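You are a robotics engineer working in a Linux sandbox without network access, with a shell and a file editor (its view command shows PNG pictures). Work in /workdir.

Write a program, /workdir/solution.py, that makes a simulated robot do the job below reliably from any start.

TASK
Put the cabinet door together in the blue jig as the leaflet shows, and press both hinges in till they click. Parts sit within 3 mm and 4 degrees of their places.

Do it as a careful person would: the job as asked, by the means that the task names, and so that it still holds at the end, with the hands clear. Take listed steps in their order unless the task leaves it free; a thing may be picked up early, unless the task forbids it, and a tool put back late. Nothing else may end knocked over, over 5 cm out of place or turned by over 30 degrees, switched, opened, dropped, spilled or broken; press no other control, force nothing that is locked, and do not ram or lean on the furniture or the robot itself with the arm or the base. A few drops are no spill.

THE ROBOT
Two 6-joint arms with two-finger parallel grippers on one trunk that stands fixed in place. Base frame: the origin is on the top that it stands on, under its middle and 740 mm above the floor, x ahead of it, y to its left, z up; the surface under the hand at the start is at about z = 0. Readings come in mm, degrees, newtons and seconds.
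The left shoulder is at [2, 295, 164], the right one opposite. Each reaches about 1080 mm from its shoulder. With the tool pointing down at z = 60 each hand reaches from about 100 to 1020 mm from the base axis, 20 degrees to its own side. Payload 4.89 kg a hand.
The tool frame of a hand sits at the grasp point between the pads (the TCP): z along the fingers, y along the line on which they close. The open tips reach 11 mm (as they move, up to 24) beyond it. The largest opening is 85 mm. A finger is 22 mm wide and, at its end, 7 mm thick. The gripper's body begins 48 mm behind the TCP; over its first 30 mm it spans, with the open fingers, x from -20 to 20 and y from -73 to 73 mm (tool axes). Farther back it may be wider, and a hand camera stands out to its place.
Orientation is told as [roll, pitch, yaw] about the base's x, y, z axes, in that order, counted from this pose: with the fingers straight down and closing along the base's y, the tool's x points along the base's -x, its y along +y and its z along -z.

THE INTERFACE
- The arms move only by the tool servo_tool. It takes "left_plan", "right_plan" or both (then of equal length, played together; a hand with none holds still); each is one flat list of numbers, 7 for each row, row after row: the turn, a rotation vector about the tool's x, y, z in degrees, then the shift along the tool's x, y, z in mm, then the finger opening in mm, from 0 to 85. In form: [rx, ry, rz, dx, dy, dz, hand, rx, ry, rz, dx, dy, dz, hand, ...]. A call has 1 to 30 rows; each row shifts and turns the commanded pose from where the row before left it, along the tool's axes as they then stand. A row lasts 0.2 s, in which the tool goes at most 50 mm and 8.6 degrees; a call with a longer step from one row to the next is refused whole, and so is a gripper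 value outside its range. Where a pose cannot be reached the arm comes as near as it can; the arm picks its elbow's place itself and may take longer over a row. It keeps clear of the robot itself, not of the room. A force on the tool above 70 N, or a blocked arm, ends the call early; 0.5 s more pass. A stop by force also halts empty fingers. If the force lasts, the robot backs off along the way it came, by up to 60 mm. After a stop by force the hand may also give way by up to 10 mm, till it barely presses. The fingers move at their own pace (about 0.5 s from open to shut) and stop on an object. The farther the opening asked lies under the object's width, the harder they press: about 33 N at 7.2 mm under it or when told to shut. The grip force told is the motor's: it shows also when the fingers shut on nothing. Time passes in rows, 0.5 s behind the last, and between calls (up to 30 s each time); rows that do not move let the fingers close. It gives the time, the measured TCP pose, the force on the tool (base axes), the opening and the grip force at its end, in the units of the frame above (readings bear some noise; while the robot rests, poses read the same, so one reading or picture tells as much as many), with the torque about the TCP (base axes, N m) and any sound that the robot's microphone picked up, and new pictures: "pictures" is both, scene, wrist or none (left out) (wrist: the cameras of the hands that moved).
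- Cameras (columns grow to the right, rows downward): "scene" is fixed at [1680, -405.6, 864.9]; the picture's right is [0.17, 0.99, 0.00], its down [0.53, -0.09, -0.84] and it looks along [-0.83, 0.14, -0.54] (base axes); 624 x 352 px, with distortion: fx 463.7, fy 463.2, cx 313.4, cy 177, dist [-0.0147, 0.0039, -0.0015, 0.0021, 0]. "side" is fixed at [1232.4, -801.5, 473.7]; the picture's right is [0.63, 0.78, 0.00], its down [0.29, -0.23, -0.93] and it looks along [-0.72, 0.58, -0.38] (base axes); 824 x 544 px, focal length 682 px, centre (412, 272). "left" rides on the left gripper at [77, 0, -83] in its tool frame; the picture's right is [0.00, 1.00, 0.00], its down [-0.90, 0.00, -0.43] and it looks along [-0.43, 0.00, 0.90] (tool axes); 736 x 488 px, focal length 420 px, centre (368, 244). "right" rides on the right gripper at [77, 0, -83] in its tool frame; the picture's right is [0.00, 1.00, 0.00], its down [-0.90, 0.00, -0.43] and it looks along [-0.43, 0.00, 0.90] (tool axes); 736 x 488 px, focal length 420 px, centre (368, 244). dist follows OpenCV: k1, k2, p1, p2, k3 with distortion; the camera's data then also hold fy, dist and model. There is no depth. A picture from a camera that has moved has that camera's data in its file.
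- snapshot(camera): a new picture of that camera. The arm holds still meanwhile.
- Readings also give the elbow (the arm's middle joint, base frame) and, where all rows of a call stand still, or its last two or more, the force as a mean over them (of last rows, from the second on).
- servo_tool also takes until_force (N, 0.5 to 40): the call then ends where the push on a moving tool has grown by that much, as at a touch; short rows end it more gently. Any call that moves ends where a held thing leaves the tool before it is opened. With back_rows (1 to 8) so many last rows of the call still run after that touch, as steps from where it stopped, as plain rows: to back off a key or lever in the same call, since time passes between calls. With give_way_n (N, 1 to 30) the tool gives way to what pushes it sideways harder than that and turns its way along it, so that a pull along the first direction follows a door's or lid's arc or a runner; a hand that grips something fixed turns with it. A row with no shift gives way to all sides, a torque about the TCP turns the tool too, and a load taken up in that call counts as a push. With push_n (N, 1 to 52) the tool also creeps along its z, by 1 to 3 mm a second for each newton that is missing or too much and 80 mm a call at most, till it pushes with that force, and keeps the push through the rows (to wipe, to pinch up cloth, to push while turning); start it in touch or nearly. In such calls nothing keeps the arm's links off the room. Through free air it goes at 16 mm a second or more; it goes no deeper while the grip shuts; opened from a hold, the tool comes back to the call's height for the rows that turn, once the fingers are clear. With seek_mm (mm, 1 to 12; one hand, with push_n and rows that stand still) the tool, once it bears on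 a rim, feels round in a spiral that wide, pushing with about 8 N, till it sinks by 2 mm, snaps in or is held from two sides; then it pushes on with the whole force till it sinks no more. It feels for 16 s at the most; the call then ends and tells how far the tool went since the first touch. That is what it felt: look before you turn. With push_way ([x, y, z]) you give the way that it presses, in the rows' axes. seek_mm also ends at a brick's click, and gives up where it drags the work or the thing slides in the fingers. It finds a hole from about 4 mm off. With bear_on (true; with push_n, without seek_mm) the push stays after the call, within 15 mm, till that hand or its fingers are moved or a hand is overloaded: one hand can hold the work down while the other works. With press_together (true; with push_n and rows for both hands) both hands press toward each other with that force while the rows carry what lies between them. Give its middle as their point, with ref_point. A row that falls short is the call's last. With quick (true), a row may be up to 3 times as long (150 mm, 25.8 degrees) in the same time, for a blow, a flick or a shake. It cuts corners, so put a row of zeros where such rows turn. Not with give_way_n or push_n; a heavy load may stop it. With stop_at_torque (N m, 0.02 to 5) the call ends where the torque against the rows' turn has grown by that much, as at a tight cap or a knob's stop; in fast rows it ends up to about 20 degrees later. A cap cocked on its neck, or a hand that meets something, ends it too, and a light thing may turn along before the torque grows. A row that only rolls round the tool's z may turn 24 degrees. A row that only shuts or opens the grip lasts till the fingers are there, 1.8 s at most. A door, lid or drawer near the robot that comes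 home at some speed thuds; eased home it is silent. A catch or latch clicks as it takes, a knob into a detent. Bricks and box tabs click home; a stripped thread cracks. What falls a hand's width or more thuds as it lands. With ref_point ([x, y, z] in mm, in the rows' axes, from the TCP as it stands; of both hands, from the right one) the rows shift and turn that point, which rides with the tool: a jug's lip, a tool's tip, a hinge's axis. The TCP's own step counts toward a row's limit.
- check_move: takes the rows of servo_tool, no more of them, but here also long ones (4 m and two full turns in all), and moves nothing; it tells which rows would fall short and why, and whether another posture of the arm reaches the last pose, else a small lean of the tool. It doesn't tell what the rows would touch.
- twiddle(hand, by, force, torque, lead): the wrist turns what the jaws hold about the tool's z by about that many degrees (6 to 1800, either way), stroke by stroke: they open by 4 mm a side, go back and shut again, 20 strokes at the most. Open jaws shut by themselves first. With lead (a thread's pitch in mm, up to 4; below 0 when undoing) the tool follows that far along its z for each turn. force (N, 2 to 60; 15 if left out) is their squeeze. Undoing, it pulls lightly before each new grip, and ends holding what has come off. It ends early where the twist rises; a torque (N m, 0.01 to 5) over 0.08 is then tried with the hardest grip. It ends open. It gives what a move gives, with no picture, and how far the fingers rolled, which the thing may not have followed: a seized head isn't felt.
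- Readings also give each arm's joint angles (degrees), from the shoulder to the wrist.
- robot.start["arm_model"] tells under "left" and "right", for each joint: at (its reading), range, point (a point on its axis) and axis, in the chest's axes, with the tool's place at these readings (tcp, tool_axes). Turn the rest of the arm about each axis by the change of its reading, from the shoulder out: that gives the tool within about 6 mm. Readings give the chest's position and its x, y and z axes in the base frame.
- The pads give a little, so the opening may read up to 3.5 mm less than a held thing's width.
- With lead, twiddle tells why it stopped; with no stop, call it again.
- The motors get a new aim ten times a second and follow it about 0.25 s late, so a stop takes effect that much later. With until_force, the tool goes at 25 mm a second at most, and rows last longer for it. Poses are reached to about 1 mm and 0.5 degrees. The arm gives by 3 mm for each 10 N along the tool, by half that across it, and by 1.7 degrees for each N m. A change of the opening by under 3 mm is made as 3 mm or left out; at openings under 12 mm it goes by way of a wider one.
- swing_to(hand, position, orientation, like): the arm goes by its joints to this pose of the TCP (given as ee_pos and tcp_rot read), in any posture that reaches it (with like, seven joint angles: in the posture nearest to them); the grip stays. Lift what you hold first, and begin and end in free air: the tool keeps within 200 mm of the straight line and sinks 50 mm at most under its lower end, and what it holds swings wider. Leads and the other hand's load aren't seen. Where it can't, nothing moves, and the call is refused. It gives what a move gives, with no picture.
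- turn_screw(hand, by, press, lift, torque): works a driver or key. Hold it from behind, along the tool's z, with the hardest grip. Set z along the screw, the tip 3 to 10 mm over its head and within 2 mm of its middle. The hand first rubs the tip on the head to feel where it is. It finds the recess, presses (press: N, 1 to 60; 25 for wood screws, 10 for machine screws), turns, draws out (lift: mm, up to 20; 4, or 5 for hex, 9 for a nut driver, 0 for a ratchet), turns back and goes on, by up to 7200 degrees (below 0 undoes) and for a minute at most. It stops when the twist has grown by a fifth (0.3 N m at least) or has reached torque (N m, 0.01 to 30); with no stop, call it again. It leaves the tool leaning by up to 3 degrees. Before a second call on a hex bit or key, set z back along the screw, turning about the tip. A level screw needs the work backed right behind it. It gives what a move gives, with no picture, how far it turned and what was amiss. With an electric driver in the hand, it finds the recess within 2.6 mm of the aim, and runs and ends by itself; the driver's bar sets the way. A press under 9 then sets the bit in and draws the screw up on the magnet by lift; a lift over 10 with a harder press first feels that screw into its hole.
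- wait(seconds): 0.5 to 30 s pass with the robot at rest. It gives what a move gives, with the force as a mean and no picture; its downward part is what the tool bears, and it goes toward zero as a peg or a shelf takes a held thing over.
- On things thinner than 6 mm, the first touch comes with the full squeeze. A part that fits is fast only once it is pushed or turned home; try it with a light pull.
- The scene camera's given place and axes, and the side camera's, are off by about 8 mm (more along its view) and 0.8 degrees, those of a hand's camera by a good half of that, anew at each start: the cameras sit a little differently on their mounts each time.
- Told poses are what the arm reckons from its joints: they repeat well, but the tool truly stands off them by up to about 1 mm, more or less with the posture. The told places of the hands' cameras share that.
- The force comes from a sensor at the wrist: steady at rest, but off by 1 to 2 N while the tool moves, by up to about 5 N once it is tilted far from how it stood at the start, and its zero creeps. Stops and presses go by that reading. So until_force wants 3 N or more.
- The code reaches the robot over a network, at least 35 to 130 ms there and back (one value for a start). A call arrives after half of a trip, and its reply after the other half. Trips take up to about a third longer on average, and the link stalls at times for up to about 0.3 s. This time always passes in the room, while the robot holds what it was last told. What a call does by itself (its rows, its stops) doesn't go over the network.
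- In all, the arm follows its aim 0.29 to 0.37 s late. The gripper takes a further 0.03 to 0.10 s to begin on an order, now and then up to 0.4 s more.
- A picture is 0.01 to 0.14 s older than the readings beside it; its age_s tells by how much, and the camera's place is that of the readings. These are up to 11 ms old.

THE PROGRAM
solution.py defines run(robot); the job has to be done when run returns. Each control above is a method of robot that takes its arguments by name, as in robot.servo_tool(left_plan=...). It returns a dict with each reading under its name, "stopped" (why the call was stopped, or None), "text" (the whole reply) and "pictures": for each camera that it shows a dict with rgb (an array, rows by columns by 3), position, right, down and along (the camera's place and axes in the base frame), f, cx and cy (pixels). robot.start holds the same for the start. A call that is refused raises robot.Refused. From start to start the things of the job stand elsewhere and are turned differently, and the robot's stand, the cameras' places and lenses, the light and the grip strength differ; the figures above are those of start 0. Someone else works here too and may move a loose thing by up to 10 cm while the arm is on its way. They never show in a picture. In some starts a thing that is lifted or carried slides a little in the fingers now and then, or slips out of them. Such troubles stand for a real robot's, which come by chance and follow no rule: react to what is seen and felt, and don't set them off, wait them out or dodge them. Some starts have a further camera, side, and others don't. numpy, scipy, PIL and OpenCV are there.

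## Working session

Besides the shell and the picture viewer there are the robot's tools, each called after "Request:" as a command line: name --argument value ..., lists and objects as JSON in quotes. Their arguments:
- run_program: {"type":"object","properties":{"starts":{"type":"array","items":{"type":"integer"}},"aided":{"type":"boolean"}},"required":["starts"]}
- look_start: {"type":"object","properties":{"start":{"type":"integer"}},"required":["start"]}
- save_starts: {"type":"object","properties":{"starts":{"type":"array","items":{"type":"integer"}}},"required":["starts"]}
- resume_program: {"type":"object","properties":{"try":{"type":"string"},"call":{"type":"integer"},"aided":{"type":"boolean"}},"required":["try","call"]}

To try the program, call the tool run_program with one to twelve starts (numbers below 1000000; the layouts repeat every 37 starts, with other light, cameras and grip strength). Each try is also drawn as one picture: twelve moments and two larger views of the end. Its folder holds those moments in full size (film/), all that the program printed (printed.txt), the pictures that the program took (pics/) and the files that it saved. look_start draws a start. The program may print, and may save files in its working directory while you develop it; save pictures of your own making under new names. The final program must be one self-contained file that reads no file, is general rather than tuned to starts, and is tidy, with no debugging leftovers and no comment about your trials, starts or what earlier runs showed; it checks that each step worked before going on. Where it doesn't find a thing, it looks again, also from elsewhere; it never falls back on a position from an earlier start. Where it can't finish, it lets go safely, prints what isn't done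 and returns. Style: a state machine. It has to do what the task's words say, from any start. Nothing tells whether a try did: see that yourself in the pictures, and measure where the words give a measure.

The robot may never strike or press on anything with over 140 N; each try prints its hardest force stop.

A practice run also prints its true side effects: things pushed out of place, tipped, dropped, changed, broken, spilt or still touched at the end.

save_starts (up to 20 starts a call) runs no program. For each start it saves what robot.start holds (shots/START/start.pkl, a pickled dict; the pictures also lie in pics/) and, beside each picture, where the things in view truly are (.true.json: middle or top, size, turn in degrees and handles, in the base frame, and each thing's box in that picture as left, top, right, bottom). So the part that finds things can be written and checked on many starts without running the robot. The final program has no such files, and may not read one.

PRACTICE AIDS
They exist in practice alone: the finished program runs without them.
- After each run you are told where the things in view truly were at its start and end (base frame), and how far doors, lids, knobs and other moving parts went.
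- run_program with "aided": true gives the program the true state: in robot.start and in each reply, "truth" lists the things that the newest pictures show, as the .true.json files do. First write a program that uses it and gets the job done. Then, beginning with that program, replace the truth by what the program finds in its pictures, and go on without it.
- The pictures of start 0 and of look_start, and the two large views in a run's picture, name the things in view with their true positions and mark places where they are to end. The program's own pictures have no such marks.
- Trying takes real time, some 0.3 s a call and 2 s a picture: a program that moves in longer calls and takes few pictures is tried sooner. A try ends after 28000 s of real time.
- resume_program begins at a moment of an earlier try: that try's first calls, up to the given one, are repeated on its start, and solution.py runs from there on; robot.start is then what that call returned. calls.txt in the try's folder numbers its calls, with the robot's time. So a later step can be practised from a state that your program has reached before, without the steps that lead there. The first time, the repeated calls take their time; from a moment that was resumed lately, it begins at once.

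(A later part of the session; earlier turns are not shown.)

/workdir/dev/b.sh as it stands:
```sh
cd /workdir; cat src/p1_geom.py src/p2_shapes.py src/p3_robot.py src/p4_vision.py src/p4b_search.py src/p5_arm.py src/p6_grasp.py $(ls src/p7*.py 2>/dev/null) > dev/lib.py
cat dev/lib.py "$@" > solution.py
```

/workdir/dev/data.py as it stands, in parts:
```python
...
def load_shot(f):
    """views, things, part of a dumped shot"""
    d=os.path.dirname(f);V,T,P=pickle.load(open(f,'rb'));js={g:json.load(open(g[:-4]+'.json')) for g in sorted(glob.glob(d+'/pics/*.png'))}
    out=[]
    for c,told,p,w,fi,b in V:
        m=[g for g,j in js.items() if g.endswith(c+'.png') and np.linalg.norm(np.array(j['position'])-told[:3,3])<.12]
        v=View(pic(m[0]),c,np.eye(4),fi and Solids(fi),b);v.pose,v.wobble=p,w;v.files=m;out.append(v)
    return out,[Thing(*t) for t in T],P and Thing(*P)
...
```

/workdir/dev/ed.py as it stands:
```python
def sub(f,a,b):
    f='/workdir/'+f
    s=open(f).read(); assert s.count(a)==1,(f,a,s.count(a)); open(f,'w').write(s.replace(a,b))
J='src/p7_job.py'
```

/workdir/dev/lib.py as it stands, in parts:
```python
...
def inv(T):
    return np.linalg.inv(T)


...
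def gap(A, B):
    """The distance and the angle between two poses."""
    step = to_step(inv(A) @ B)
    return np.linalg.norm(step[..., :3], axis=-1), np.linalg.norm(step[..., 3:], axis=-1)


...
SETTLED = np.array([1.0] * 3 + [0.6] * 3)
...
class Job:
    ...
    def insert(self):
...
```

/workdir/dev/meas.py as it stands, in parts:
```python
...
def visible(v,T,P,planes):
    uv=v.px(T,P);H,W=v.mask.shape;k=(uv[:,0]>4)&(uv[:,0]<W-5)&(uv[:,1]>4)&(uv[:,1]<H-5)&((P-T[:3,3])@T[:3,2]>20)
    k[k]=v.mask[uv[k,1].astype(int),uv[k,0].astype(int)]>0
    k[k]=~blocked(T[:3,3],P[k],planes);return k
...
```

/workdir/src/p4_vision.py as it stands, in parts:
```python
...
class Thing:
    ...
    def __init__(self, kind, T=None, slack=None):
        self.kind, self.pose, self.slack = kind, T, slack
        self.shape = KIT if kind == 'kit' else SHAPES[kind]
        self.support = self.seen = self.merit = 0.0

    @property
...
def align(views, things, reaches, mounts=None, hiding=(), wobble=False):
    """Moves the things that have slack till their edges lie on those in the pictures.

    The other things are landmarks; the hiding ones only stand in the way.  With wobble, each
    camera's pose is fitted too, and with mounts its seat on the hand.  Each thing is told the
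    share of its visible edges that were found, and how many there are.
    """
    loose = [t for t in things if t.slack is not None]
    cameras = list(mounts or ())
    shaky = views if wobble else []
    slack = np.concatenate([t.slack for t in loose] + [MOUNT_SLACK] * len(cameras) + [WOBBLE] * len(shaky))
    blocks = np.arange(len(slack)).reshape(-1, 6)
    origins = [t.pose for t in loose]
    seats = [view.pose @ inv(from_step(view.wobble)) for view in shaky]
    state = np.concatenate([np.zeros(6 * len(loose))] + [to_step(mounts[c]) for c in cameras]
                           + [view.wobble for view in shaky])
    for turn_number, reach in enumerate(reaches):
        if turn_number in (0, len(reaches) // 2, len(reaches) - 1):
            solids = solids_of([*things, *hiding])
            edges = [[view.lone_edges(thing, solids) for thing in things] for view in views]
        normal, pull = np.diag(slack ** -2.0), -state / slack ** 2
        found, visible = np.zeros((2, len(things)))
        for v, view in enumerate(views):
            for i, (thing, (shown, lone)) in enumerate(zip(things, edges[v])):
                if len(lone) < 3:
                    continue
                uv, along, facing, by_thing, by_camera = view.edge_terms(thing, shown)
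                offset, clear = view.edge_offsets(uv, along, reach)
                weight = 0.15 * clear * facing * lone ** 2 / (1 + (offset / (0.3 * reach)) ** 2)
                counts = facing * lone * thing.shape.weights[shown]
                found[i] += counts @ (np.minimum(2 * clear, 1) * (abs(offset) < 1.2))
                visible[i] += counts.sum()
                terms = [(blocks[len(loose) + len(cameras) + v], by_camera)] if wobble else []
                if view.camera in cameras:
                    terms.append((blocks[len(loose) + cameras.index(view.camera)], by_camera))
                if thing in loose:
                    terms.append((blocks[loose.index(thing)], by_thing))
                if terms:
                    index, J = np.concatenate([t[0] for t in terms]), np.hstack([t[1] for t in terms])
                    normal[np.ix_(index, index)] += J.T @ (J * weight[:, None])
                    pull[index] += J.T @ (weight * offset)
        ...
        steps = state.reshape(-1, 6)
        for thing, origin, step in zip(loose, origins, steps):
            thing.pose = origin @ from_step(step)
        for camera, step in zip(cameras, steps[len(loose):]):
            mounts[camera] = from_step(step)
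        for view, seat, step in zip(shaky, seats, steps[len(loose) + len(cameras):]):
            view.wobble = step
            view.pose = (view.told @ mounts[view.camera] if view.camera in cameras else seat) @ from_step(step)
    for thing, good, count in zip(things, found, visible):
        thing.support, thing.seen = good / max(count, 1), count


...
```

View /workdir/pics/z.png

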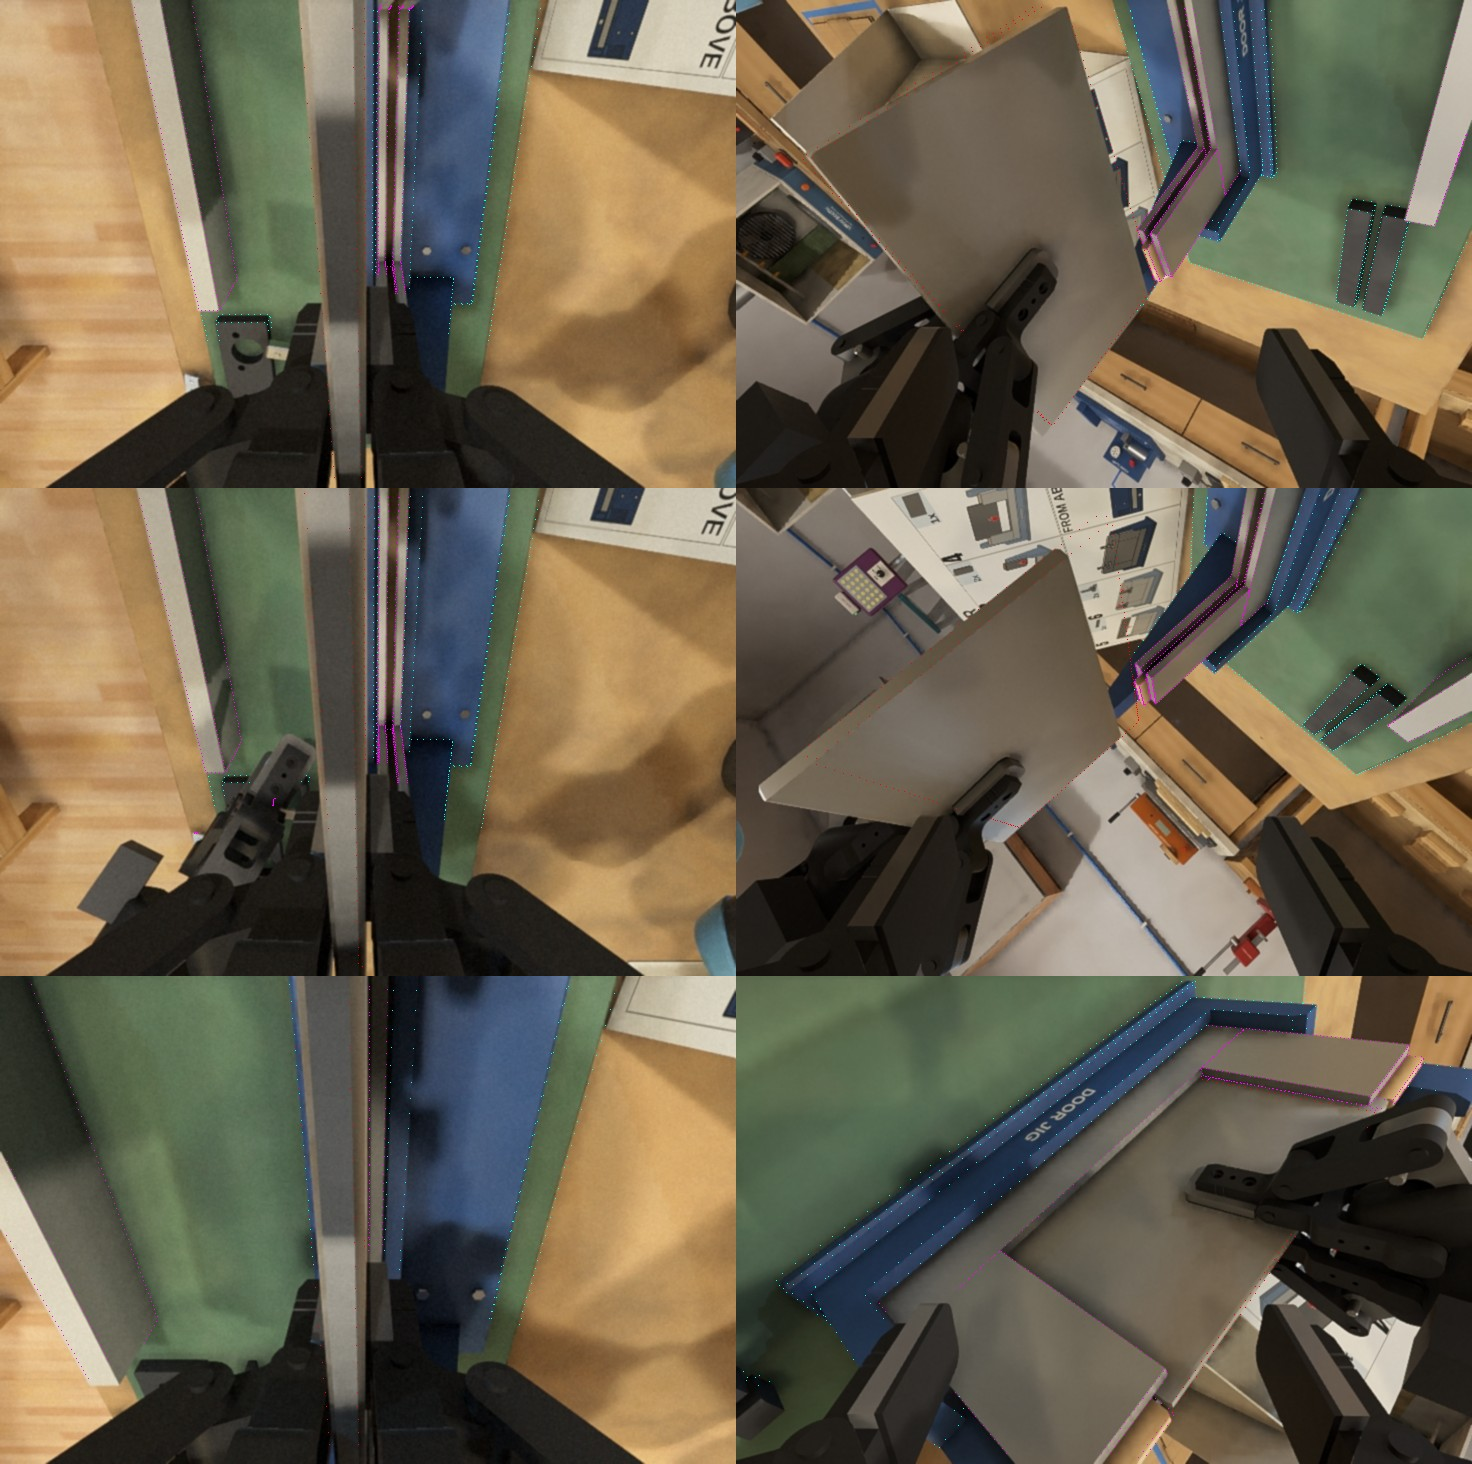

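```bash
cd /workdir; python - <<'E'
import sys;sys.path.insert(0,'dev')
from ed import *
V='src/p4_vision.py'
sub(V,"        self.support = self.seen = self.merit = 0.0\n","        self.support = self.weakest = self.seen = self.merit = 0.0\n")
sub(V,"""    share of its visible edges that were found, and how many there are.
""","""    share of its visible edges that were found (support), that share for the direction of
    motion in which it is least (weakest), and how many edges show (seen).
""")
sub(V,"""        found, visible = np.zeros((2, len(things)))
""","""        found, visible = np.zeros((2, len(things)))
        held, expected = np.zeros((2, len(things), 6, 6))
""")
sub(V,"""                found[i] += counts @ (np.minimum(2 * clear, 1) * (abs(offset) < 1.2))
                visible[i] += counts.sum()
""","""                matches = counts * np.minimum(2 * clear, 1) * (abs(offset) < 1.2)
                found[i] += matches.sum()
                visible[i] += counts.sum()
                held[i] += by_thing.T @ (by_thing * matches[:, None])
                expected[i] += by_thing.T @ (by_thing * counts[:, None])
""")
sub(V,"""    for thing, good, count in zip(things, found, visible):
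        thing.support, thing.seen = good / max(count, 1), count
""","""    for i, thing in enumerate(things):
        floor = np.diag(np.repeat([10, 10 * np.radians(thing.shape.corners.std(0).max()) ** 2], 3))
        thing.support, thing.seen = found[i] / max(visible[i], 1), visible[i]
        thing.weakest = np.linalg.eigvals(np.linalg.solve(expected[i] + floor, held[i] + floor)).real.min()
""")
E
sh dev/b.sh dev/dbg.py; cat > dev/w1.py <<'E'
from data import *
for run in sys.argv[1:]:
  for f in sorted(glob.glob(f'/workdir/runs/{run}/d*_measure.pkl')):
    try: V,T,P=load_shot(f)
    except Exception as e: print(f,e);continue
    others=[t for t in T if not (t.kind==P.kind and gap(t.pose,P.pose)[0]<1)]
    P.slack=SETTLED/10
    align(V,[P],[2,2],hiding=others)
    print(f[-15:-12],P.kind,len(V),(inv(T[0].pose)@P.pose)[:3,3].round(),'sup %.2f weakest %.2f seen %d'%(P.support,P.weakest,P.seen))
E
cd dev; time python w1.py 020_start1 020_start8 020_start2 | awk '{printf "%s | ", $0; if (NR%2==0) print ""}'
```

```text
d03 plain stile 2 [ -1.  16. 180.] sup 0.92 weakest 0.75 seen 459 | d04 plain stile 2 [  1.  37. 160.] sup 0.94 weakest 0.78 seen 359 | 
d05 plain stile 3 [-0. 40. 86.] sup 0.92 weakest 0.82 seen 719 | d06 plain stile 2 [-0. 41. 51.] sup 0.78 weakest 0.68 seen 362 | 
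d07 plain stile 2 [  1.  18. 180.] sup 0.86 weakest 0.13 seen 370 | d08 plain stile 2 [ -2.  37. 159.] sup 0.82 weakest 0.65 seen 400 | 
d09 plain stile 3 [-0. 39. 86.] sup 0.96 weakest 0.90 seen 749 | d10 plain stile 2 [-0. 40. 53.] sup 0.79 weakest 0.66 seen 411 | 
d13 rail 2 [ 93.  31. 174.] sup 0.89 weakest 0.74 seen 516 | d14 rail 3 [120.  40. 147.] sup 0.84 weakest 0.68 seen 678 | 
d15 rail 2 [121.  40. 134.] sup 0.84 weakest 0.66 seen 389 | d18 rail 2 [  1.  29. 173.] sup 0.89 weakest 0.57 seen 551 | 
d19 rail 3 [ -1.  40. 146.] sup 0.88 weakest 0.57 seen 859 | d20 rail 2 [  0.  40. 134.] sup 0.84 weakest 0.51 seen 478 | 
d23 rail 2 [-90.  30. 174.] sup 0.78 weakest 0.54 seen 532 | d24 rail 3 [-120.   40.  147.] sup 0.87 weakest 0.54 seen 884 | 
d25 rail 2 [-122.   40.  135.] sup 0.74 weakest 0.47 seen 441 | d29 panel 2 [ -3.  19. 275.] sup 0.64 weakest 0.36 seen 243 | 
d30 panel 3 [ -3.  42. 267.] sup 0.81 weakest 0.52 seen 351 | d31 panel 2 [  7.  40. 128.] sup 0.73 weakest 0.31 seen 95 | 
d32 panel 2 [ -5.  18. 272.] sup 0.71 weakest 0.20 seen 230 | d33 panel 3 [ -3.  40. 282.] sup 0.81 weakest 0.52 seen 334 | 
d34 panel 2 [ 12.  39. 132.] sup 0.88 weakest 0.67 seen 118 | d35 panel 2 [ -5.  20. 300.] sup 0.88 weakest 0.71 seen 212 | 
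d36 panel 3 [ -0.  41. 263.] sup 0.89 weakest 0.55 seen 329 | d37 panel 2 [  2.  39. 180.] sup 0.89 weakest 0.42 seen 159 | 
d38 panel 2 [ -1.  18. 284.] sup 0.89 weakest 0.49 seen 221 | d39 panel 3 [ -2.  38. 263.] sup 0.80 weakest 0.42 seen 338 | 
d40 panel 2 [ -1.  37. 225.] sup 0.90 weakest 0.32 seen 191 | d41 panel 2 [ -2.  16. 284.] sup 0.98 weakest 0.11 seen 200 | 
d05 plain stile 3 [ 83. -99. 318.] sup 0.58 weakest 0.49 seen 680 | d06 plain stile 4 [ 83. -99. 318.] sup 0.60 weakest 0.50 seen 881 | 
d03 plain stile 2 [ -2.  16. 182.] sup 0.95 weakest 0.90 seen 382 | d04 plain stile 2 [  0.  38. 160.] sup 0.92 weakest 0.88 seen 471 | 
d05 plain stile 3 [-1. 40. 85.] sup 0.92 weakest 0.62 seen 693 | d06 plain stile 2 [ 1. 40. 55.] sup 0.91 weakest 0.87 seen 345 | 
d07 plain stile 2 [  0.  16. 179.] sup 0.87 weakest 0.66 seen 353 | d08 plain stile 2 [ -0.  36. 159.] sup 0.94 weakest 0.89 seen 385 | 
d09 plain stile 3 [ 1. 39. 85.] sup 0.95 weakest 0.88 seen 754 | d10 plain stile 2 [ 1. 40. 52.] sup 0.77 weakest 0.69 seen 396 | 
d13 rail 2 [ 91.  29. 175.] sup 0.89 weakest 0.73 seen 505 | d14 rail 3 [120.  40. 147.] sup 0.85 weakest 0.71 seen 667 | 
d15 rail 2 [121.  40. 134.] sup 0.83 weakest 0.71 seen 465 | d18 rail 2 [-91.  29. 174.] sup 0.80 weakest 0.48 seen 597 | 
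d19 rail 3 [-121.   40.  147.] sup 0.91 weakest 0.47 seen 825 | d20 rail 2 [-122.   40.  135.] sup 0.83 weakest 0.43 seen 618 | 
d24 panel 2 [ -7.  17. 282.] sup 0.96 weakest 0.84 seen 188 | d25 panel 3 [  1.  40. 262.] sup 0.90 weakest 0.75 seen 310 | 
d26 panel 2 [ -1.  39. 249.] sup 0.96 weakest 0.88 seen 142 | d27 panel 2 [ -0.  17. 283.] sup 0.98 weakest 0.93 seen 182 | 
d28 panel 3 [ -1.  40. 263.] sup 0.92 weakest 0.70 seen 309 | d29 panel 2 [ -5.  40. 162.] sup 0.90 weakest 0.64 seen 116 | 
d30 panel 2 [ -1.  18. 284.] sup 0.93 weakest 0.79 seen 196 | d31 panel 3 [ -0.  42. 261.] sup 0.94 weakest 0.81 seen 311 | 
d32 panel 2 [  1.  40. 251.] sup 0.89 weakest 0.79 seen 172 | d33 panel 2 [  1.  20. 282.] sup 0.93 weakest 0.74 seen 134 | 
d34 panel 3 [  1.  41. 262.] sup 0.94 weakest 0.86 seen 343 | d35 panel 2 [  1.  39. 254.] sup 0.89 weakest 0.79 seen 198 | 
d36 panel 2 [ -0.  19. 283.] sup 0.91 weakest 0.74 seen 197 | d37 panel 3 [  2.  40. 263.] sup 0.94 weakest 0.84 seen 311 | 
d38 panel 2 [  1.  41. 257.] sup 0.94 weakest 0.83 seen 150 | d39 panel 2 [295.  40. 123.] sup 0.93 weakest 0.72 seen 169 | 
d40 panel 3 [295.  42. 100.] sup 0.93 weakest 0.72 seen 278 | d41 panel 2 [296.  40.  74.] sup 0.84 weakest 0.46 seen 181 | 
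d46 rail 2 [ 91.  29. 176.] sup 0.88 weakest 0.62 seen 503 | d47 rail 3 [120.  40. 147.] sup 0.85 weakest 0.58 seen 731 | 
d48 rail 2 [122.  40. 134.] sup 0.83 weakest 0.56 seen 444 | d51 rail 2 [-91.  28. 176.] sup 0.67 weakest 0.26 seen 495 | 
d52 rail 3 [-122.   39.  145.] sup 0.84 weakest 0.46 seen 871 | d53 rail 2 [-122.   40.  134.] sup 0.78 weakest 0.37 seen 474 | 
d57 panel 2 [ -0.  18. 283.] sup 0.90 weakest 0.55 seen 208 | d58 panel 3 [ -0.  40. 262.] sup 0.85 weakest 0.53 seen 317 | 
d59 panel 2 [  0.  40. 133.] sup 0.80 weakest 0.44 seen 61 | d63 bored stile 2 [ -0.  15. 253.] sup 0.91 weakest 0.37 seen 461 | 
d64 bored stile 3 [  1.  40. 229.] sup 0.94 weakest 0.16 seen 764 | d65 bored stile 2 [ -0.  40. 217.] sup 0.89 weakest 0.45 seen 406 | 
d68 hinge 2 [ 85. -15. 223.] sup 0.65 weakest 0.50 seen 387 | d69 hinge 3 [ 85.  14. 220.] sup 0.72 weakest 0.51 seen 567 | 
d70 hinge 2 [ 85.  28. 222.] sup 0.58 weakest 0.30 seen 355 | d71 hinge 3 [ 85.  29. 222.] sup 0.69 weakest 0.47 seen 569 | 
d83 hinge 2 [-85. -16. 222.] sup 0.72 weakest 0.58 seen 432 | d84 hinge 3 [-86.  14. 220.] sup 0.71 weakest 0.62 seen 564 | 
d85 hinge 2 [-85.  29. 222.] sup 0.69 weakest 0.46 seen 375 | 
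real	0m7.818s
user	0m7.680s
sys	0m0.548s
```

```bash
cd /workdir; awk '/choose bored/{f=1} f' runs/020_start2/printed.txt | grep -vE "^(lead|STATE)" | head -16| cut -c1-150; python - <<'E'
import cv2,numpy as np
a=cv2.imread('runs/020_start2/d64_measure.jpg');b=cv2.imread('runs/020_start2/d63_measure.jpg')
cv2.imwrite('pics/z.png',np.vstack([a[:,736:],b[:,:1472]]))
E
```

```text
choose bored stile [0.] [  0.   40.  215.5]
   bored stile [   0.  -125.7   39.6] x [ 1.  0. -0.] up [-0. -0.  1.] sup 0.92 408 cover 0.98
plan right line_up 4.92 43.00 [-0.    0.   12.29] [ 0.  0. -1.] [-1.  0. -0.] [ -0.    39.58 215.5   -0.     0.     0.14]
there bored stile 1.00 92.00 1.00 [ 0.   -0.36  0.7   0.07  0.    0.  ]
there bored stile 1.00 48.00 1.00 [ 0.   -0.25  0.7   0.05  0.12  0.  ]
gripped 18.80 [-0.3 -1.2  0.3] [ 0.48 -0.19  0.21 -0.03  0.16  0.1 ]
lifted 18.80 [-0.7 -0.5 -2.2]
measured [ 0.03  0.08  0.8  -0.88 -0.23  0.11] sup 0.91 461 kit 0.91
gate 0 [ -0.78 -26.19  36.43  -0.02  -0.15  -0.13]
measured [ 0.6  -0.54  0.4   0.73 -0.09 -0.07] sup 0.94 764 kit 0.89
gate 1 [ 0.38  0.01 12.52  0.11  0.06  0.36]
measured [ 0.08 -0.35  0.67  0.41 -0.03  0.1 ] sup 0.90 406 kit 0.93
seated [-0.32 -0.43  1.29  0.53 -0.06 -0.1 ]
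released [-0.44 -0.51  1.4   0.65 -0.06 -0.13] 0.94
choose hinge [-2.49 -1.86 -2.65 -3.22] [ 85.   30.5 221.5]
   hinge [ 235.2 -109.9   26.2] x [-0.    1.    0.01] up [0.01 0.01 1.  ] sup 0.84 545 cover 0.82
```

View /workdir/pics/z.png

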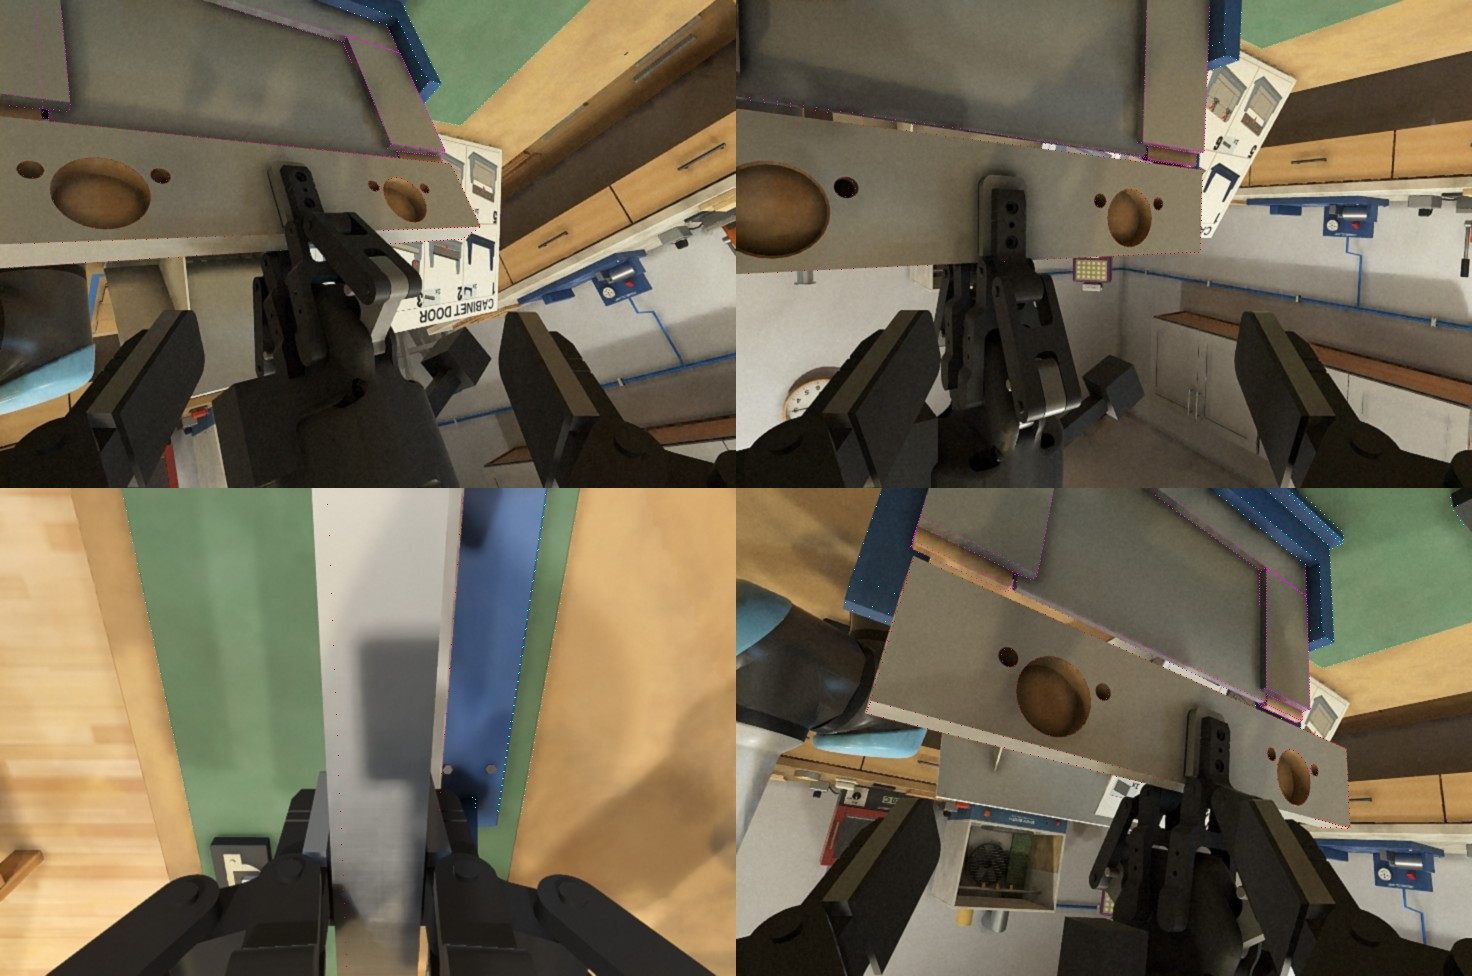

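```bash
cd /workdir; ls; wc -l src/* dev/*.py; cat dev/b.sh; cat src/p1_geom.py src/p2_shapes.py
```

```text
dev
lay.py
pics
runs
shots
solution.py
src
start0
   188 src/p1_geom.py
    73 src/p2_shapes.py
   207 src/p3_robot.py
   268 src/p4_vision.py
   215 src/p4b_search.py
   243 src/p5_arm.py
   191 src/p6_grasp.py
   565 src/p7_job.py
    40 dev/base.py
    63 dev/bk.py
    13 dev/c1.py
    12 dev/c2.py
    12 dev/c3.py
    13 dev/c4.py
    12 dev/c5.py
    13 dev/c6.py
    12 dev/c7.py
    54 dev/data.py
    81 dev/dbg.py
    24 dev/e1.py
    38 dev/e2.py
    44 dev/e3.py
     4 dev/ed.py
    29 dev/fake.py
    23 dev/kin0.py
  1950 dev/lib.py
    28 dev/m1.py
    11 dev/m1b.py
    23 dev/m2.py
    37 dev/m3.py
    22 dev/m4.py
    95 dev/meas.py
    15 dev/mont.py
     3 dev/p1.py
    19 dev/p2.py
    13 dev/p3.py
    11 dev/res.py
    20 dev/t1.py
    21 dev/t2.py
     9 dev/w1.py
    34 dev/x1.py
  4748 total
cd /workdir; cat src/p1_geom.py src/p2_shapes.py src/p3_robot.py src/p4_vision.py src/p4b_search.py src/p5_arm.py src/p6_grasp.py $(ls src/p7*.py 2>/dev/null) > dev/lib.py
cat dev/lib.py "$@" > solution.py
"""Assembles the cabinet door in the blue jig and presses both hinges in.

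Lengths are in mm, angles in degrees, forces in N; a pose is a 4x4 matrix.
The kit's frame lies under the middle of the green board: x along the jig,
y toward the jig's back, z up.  One hand works while the other one watches.
"""
import contextlib
import itertools

import cv2
import numpy as np
from scipy.spatial import ConvexHull, cKDTree
from scipy.spatial.distance import cdist
from scipy.spatial.transform import Rotation

RNG = np.random.default_rng(1)
X, Y, Z = np.eye(3)


# ---------------------------------------------------------------- geometry

def unit(v):
    v = np.asarray(v, float)
    return v / np.maximum(np.linalg.norm(v, axis=-1, keepdims=True), 1e-12)


def pose(R=np.eye(3), p=(0, 0, 0)):
    """A pose, or a stack of them, from rotations and places."""
    R, p = np.asarray(R, float), np.asarray(p, float)
    T = np.zeros(np.broadcast_shapes(R.shape[:-2], p.shape[:-1]) + (4, 4))
    T[..., :3, :3], T[..., :3, 3], T[..., 3, 3] = R, p, 1
    return T


def shift(*p):
    return pose(p=p[0] if len(p) == 1 else p)


def turn(axis, angle):
    vector = np.multiply.outer(np.asarray(angle, float), unit(axis))
    return pose(Rotation.from_rotvec(vector, degrees=True).as_matrix())


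def axes(z, x, p=(0, 0, 0)):
    """The pose with this z axis whose x axis comes nearest to x."""
    z = unit(z)
    y = unit(np.cross(z, x))
    return pose(np.stack([np.cross(y, z), y, z], -1), p)


def inv(T):
    return np.linalg.inv(T)


def moved(T, points):
    return points @ np.swapaxes(T[..., :3, :3], -1, -2) + T[..., None, :3, 3]


def from_step(step):
    """The pose of a step: a shift and a rotation vector."""
    step = np.asarray(step, float)
    return pose(Rotation.from_rotvec(step[..., 3:], degrees=True).as_matrix(), step[..., :3])


def to_step(T):
    return np.concatenate([T[..., :3, 3], Rotation.from_matrix(T[..., :3, :3]).as_rotvec(degrees=True)], -1)


def gap(A, B):
    """The distance and the angle between two poses."""
    step = to_step(inv(A) @ B)
    return np.linalg.norm(step[..., :3], axis=-1), np.linalg.norm(step[..., 3:], axis=-1)


def between(A, B, shares):
    return A @ from_step(np.multiply.outer(shares, to_step(inv(A) @ B)))


def box(x, y, z):
    return np.array(list(itertools.product(x, y, z)), float)


def prism(axis, span, outline):
    return np.array([np.insert(np.array(p, float), axis, s) for s in span for p in outline])


def ring(x, y, radius, count=24):
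    a = (np.arange(count) + 0.5) * 2 * np.pi / count
    return np.c_[x + radius * np.cos(a), y + radius * np.sin(a)]


def spaced(a, b, step):
    """Points along the line from a to b."""
    n = max(1, int(round(np.linalg.norm(np.subtract(b, a)) / step)))
    return a + np.outer((np.arange(n) + 0.5) / n, np.subtract(b, a))


class Solids:
    """A union of convex solids, each given by the planes of its faces."""

    def __init__(self, faces):
        self.faces = list(faces)
        self.planes = np.vstack(self.faces)
        self.first = np.cumsum([0] + [len(f) for f in self.faces[:-1]])

    @classmethod
    def around(cls, clouds):
        return cls(np.unique(ConvexHull(c).equations.round(5), axis=0) for c in clouds)

    def at(self, T):
        back = inv(T)
        return Solids(f @ back for f in self.faces)

    def __add__(self, other):
        return Solids(self.faces + other.faces)

    def near(self, points, reach):
        """Only the solids that come within reach of the points."""
        close = [f for f in self.faces if (points @ f[:, :3].T + f[:, 3]).max(1).min() < reach]
        return Solids(close or self.faces[:1])

    def distance(self, points):
        """How far the points lie outside (at least), or inside if negative."""
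        flat = points.reshape(-1, 3).astype(np.float32).T
        least = np.full(flat.shape[1], np.inf, np.float32)
        for f in self.faces:
            f = f.astype(np.float32)
            np.minimum(least, (f[:, :3] @ flat + f[:, 3:]).max(0), out=least)
        return least.reshape(points.shape[:-1])

    def hit(self, origin, rays, grown=0.0):
        """Per ray: the share of its length at which it enters a solid, and which solid."""
        rays = rays.astype(np.float32).T
        nearest = np.full(rays.shape[1], np.inf, np.float32)
        which = np.full(rays.shape[1], -1)
        for i, f in enumerate(self.faces):
            slope = f[:, :3].astype(np.float32) @ rays
            slope[slope == 0] = 1e-9
            t = (grown - f[:, :3] @ origin - f[:, 3]).astype(np.float32)[:, None] / slope
            enter = np.where(slope < 0, t, 0).max(0)
            met = (enter < np.where(slope > 0, t, np.inf).min(0)) & (enter < nearest)
            nearest[met], which[met] = enter[met], i
        return nearest, which


class Shape:
    """A thing's solids, with points on its edges and on its faces.

    marks are outlines that show on a face: (corner points, the face's normal).
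    """

    def __init__(self, clouds, step, marks=()):
        self.solids = Solids.around(clouds)
        self.corners = np.vstack(clouds)
        rows = []
        for cloud in clouds:
            hull = ConvexHull(cloud)
            normals = hull.equations[:, :3]
            for i, k in itertools.product(range(len(normals)), range(3)):
                j = hull.neighbors[i, k]
                if j > i and normals[i] @ normals[j] < 0.95:
                    a, b = cloud[np.delete(hull.simplices[i], k)]
                    rows += [(p, unit(b - a), normals[i], normals[j]) for p in spaced(a, b, step)]
        rows = np.array(rows)
        a = np.arange(24)[:, None] * np.pi / 12 + 0.1
        across = np.cross(rows[:, 1], rows[:, 2])
        around = rows[:, None, 0] + 0.1 * (rows[:, None, 2] * np.cos(a) + across[:, None] * np.sin(a))
        filled = (self.solids.distance(around) < 0).mean(1)
        rows = list(rows[(abs(filled - 0.5) > 0.02) & (filled < 0.9)])
        for outline, normal in marks:
            for a, b in zip(outline, np.roll(outline, 1, 0)):
                rows += [(p, unit(b - a), normal, normal) for p in spaced(a, b, step)]
        rows = np.array(rows, float)
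        self.edges, self.tangents, self.sides = rows[:, 0], rows[:, 1], rows[:, 2:]
        self.skin, self.normals = self._cover(clouds)
        self.middle = (self.corners.min(0) + self.corners.max(0)) / 2
        self.outline = RNG.permutation(len(rows))
        self.step, self.weights = step, np.ones(len(rows))

    def _cover(self, clouds, count=600):
        hulls = [ConvexHull(c) for c in clouds]
        triangles = np.vstack([h.points[h.simplices] for h in hulls])
        normals = np.vstack([h.equations[:, :3] for h in hulls])
        area = np.linalg.norm(np.cross(*(triangles[:, 1:] - triangles[:, :1]).swapaxes(0, 1)), axis=1)
        pick = RNG.choice(len(area), count, p=area / area.sum())
        points = np.einsum('nk,nkj->nj', RNG.dirichlet([1, 1, 1], count), triangles[pick])
        outer = self.solids.distance(points + 0.3 * normals[pick]) > 0
        return points[outer], normals[pick][outer]


# ---------------------------------------------------------------- the kit

SIDES = (-1, 1)
DOOR_Y = 40.0            # the door's middle plane in the jig
BOARD_Z = 12.0
SLOT_Z = 24.0            # the floor of the jig's slot
BORE_X, BORE_Z = 85.0, 6.0
PANEL_CLIPS = shift(295, DOOR_Y, 73.5)


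def kit_solids():
    """The board, the jig, and the dark holders on the board: hinge holder, rail rack, panel clips."""
    y = DOOR_Y
    board = [box((-410, 410), (-160, 160), (0, 12))]
    jig = [np.vstack([box((-175, 175), (8, 133), (12, 22.5)), box((-173.5, 173.5), (9.5, 131.5), (SLOT_Z,))])]
    holders = [box((195, 365), (-140, -84.5), (12, 26)), box((195, 365), (-52.5, -44.5), (12, 28))]
    for s in SIDES:
        jig += [prism(0, (-168.5, 168.5), [(y + s * 9.9, SLOT_Z), (y + s * 22, SLOT_Z), (y + s * 22, 52.3),
                                           (y + s * 12.9, 52.3), (y + s * 9.9, 46)]),
                prism(1, (y - 22, y + 9.9), [(s * 150.5, SLOT_Z), (s * 168.5, SLOT_Z), (s * 168.5, 124.2),
                                             (s * 154.5, 124.2), (s * 150.5, 116)]),
                prism(0, (s * 141, s * 168.5), [(y + 9.9, SLOT_Z), (110, SLOT_Z), (64, 226.4),
                                                (y + 13.9, 226.4), (y + 9.9, 218)])]
        holders += [box((-365, -195), (-90 + s * 4.5, -90 + s * 25), (12, 26.3))]
        holders += [box((x - 9, x + 9), (y + s * 3.5, y + s * 17.5), (12, 34)) for x in (225, 365)]
    return board, jig, holders


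def stile_shape(groove, bored):
    """x runs along it, y through it; the groove lies toward z times groove."""
    clouds = [box((-150, 150), (-9.5, 9.5), (-28.5 * groove, 19 * groove))]
    clouds += [box((-150, 150), (s * 3.4, s * 9.5), (19 * groove, 28.5 * groove)) for s in SIDES]
    marks = []
    for s in SIDES if bored else ():
        holes = [ring(s * BORE_X, BORE_Z, 17.5)] + [ring(s * BORE_X + d, BORE_Z - 9.5, 4, 8) for d in (-22.5, 22.5)]
        marks += [(prism(1, (-9.5,), hole), -Y) for hole in holes]
    shape = Shape(clouds, 4, marks)
    shape.weights[(shape.sides[:, 0] == shape.sides[:, 1]).all(1)] = 3
    return shape


def rail_shape():
    """z runs along it, y through it; the groove lies toward -x."""
    clouds = [box((-19, 28.5), (-9.5, 9.5), (-53, 53))]
    for s in SIDES:
        clouds += [box((-28.5, -19), (s * 3.4, s * 9.5), (-53, 53)),
                   box((-19, 28.4), (-3, 3), (s * 53, s * 61.6))]
    shape = Shape(clouds, 2.5)
    # The tenons' ends tell on which side the groove lies.
    shape.weights[(abs(shape.edges[:, 2]) > 53.5) & (abs(shape.edges[:, 0]) > 18.5)] = 5
    return shape


def hinge_shape():
    """The origin is the cup's middle under the flange; x runs along the arm, z out of the door."""
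    clouds = [prism(2, (-11.5, 0), ring(0, 0, 17, 20)),
              prism(2, (0, 1.2), ring(0, 0, 18.3, 24)),
              box((-17.8, -1.4), (-31, 31), (0, 1.2)),
              box((-0.3, 13), (-5, 5), (1.2, 11.3)),
              np.vstack([box((12.6, 63.6), (-7.9, 7.9), (2.5, 14.5)), box((13.8, 62.6), (-6.2, 6.2), (17,))])]
    clouds += [prism(2, (-11, 0), ring(-9.5, s * 22.5, 3.7, 8)) for s in SIDES]
    patch = prism(2, (1.2,), [(-10, -10), (-10, 10), (14, 10), (14, -10)])
    return Shape(clouds, 2, [(patch, Z)])


KIT = Shape(sum(kit_solids(), []), 7)
KIT_COLOURS = np.repeat(np.arange(3), [len(group) for group in kit_solids()])
SHAPES = {'plain stile': stile_shape(1, False), 'bored stile': stile_shape(-1, True), 'rail': rail_shape(),
          'panel': Shape([box((-101.5, 101.5), (-2.8, 2.8), (-61.5, 61.5))], 4), 'hinge': hinge_shape()}
TABLE = Solids([np.array([[0, 0, 1.0, 0], [0, -1, 0, -215]])])
LEAFLET_SPACE = Solids.around([prism(0, (-620, 10), [(160, 0), (290, 270), (640, 270), (640, 0)])])
```

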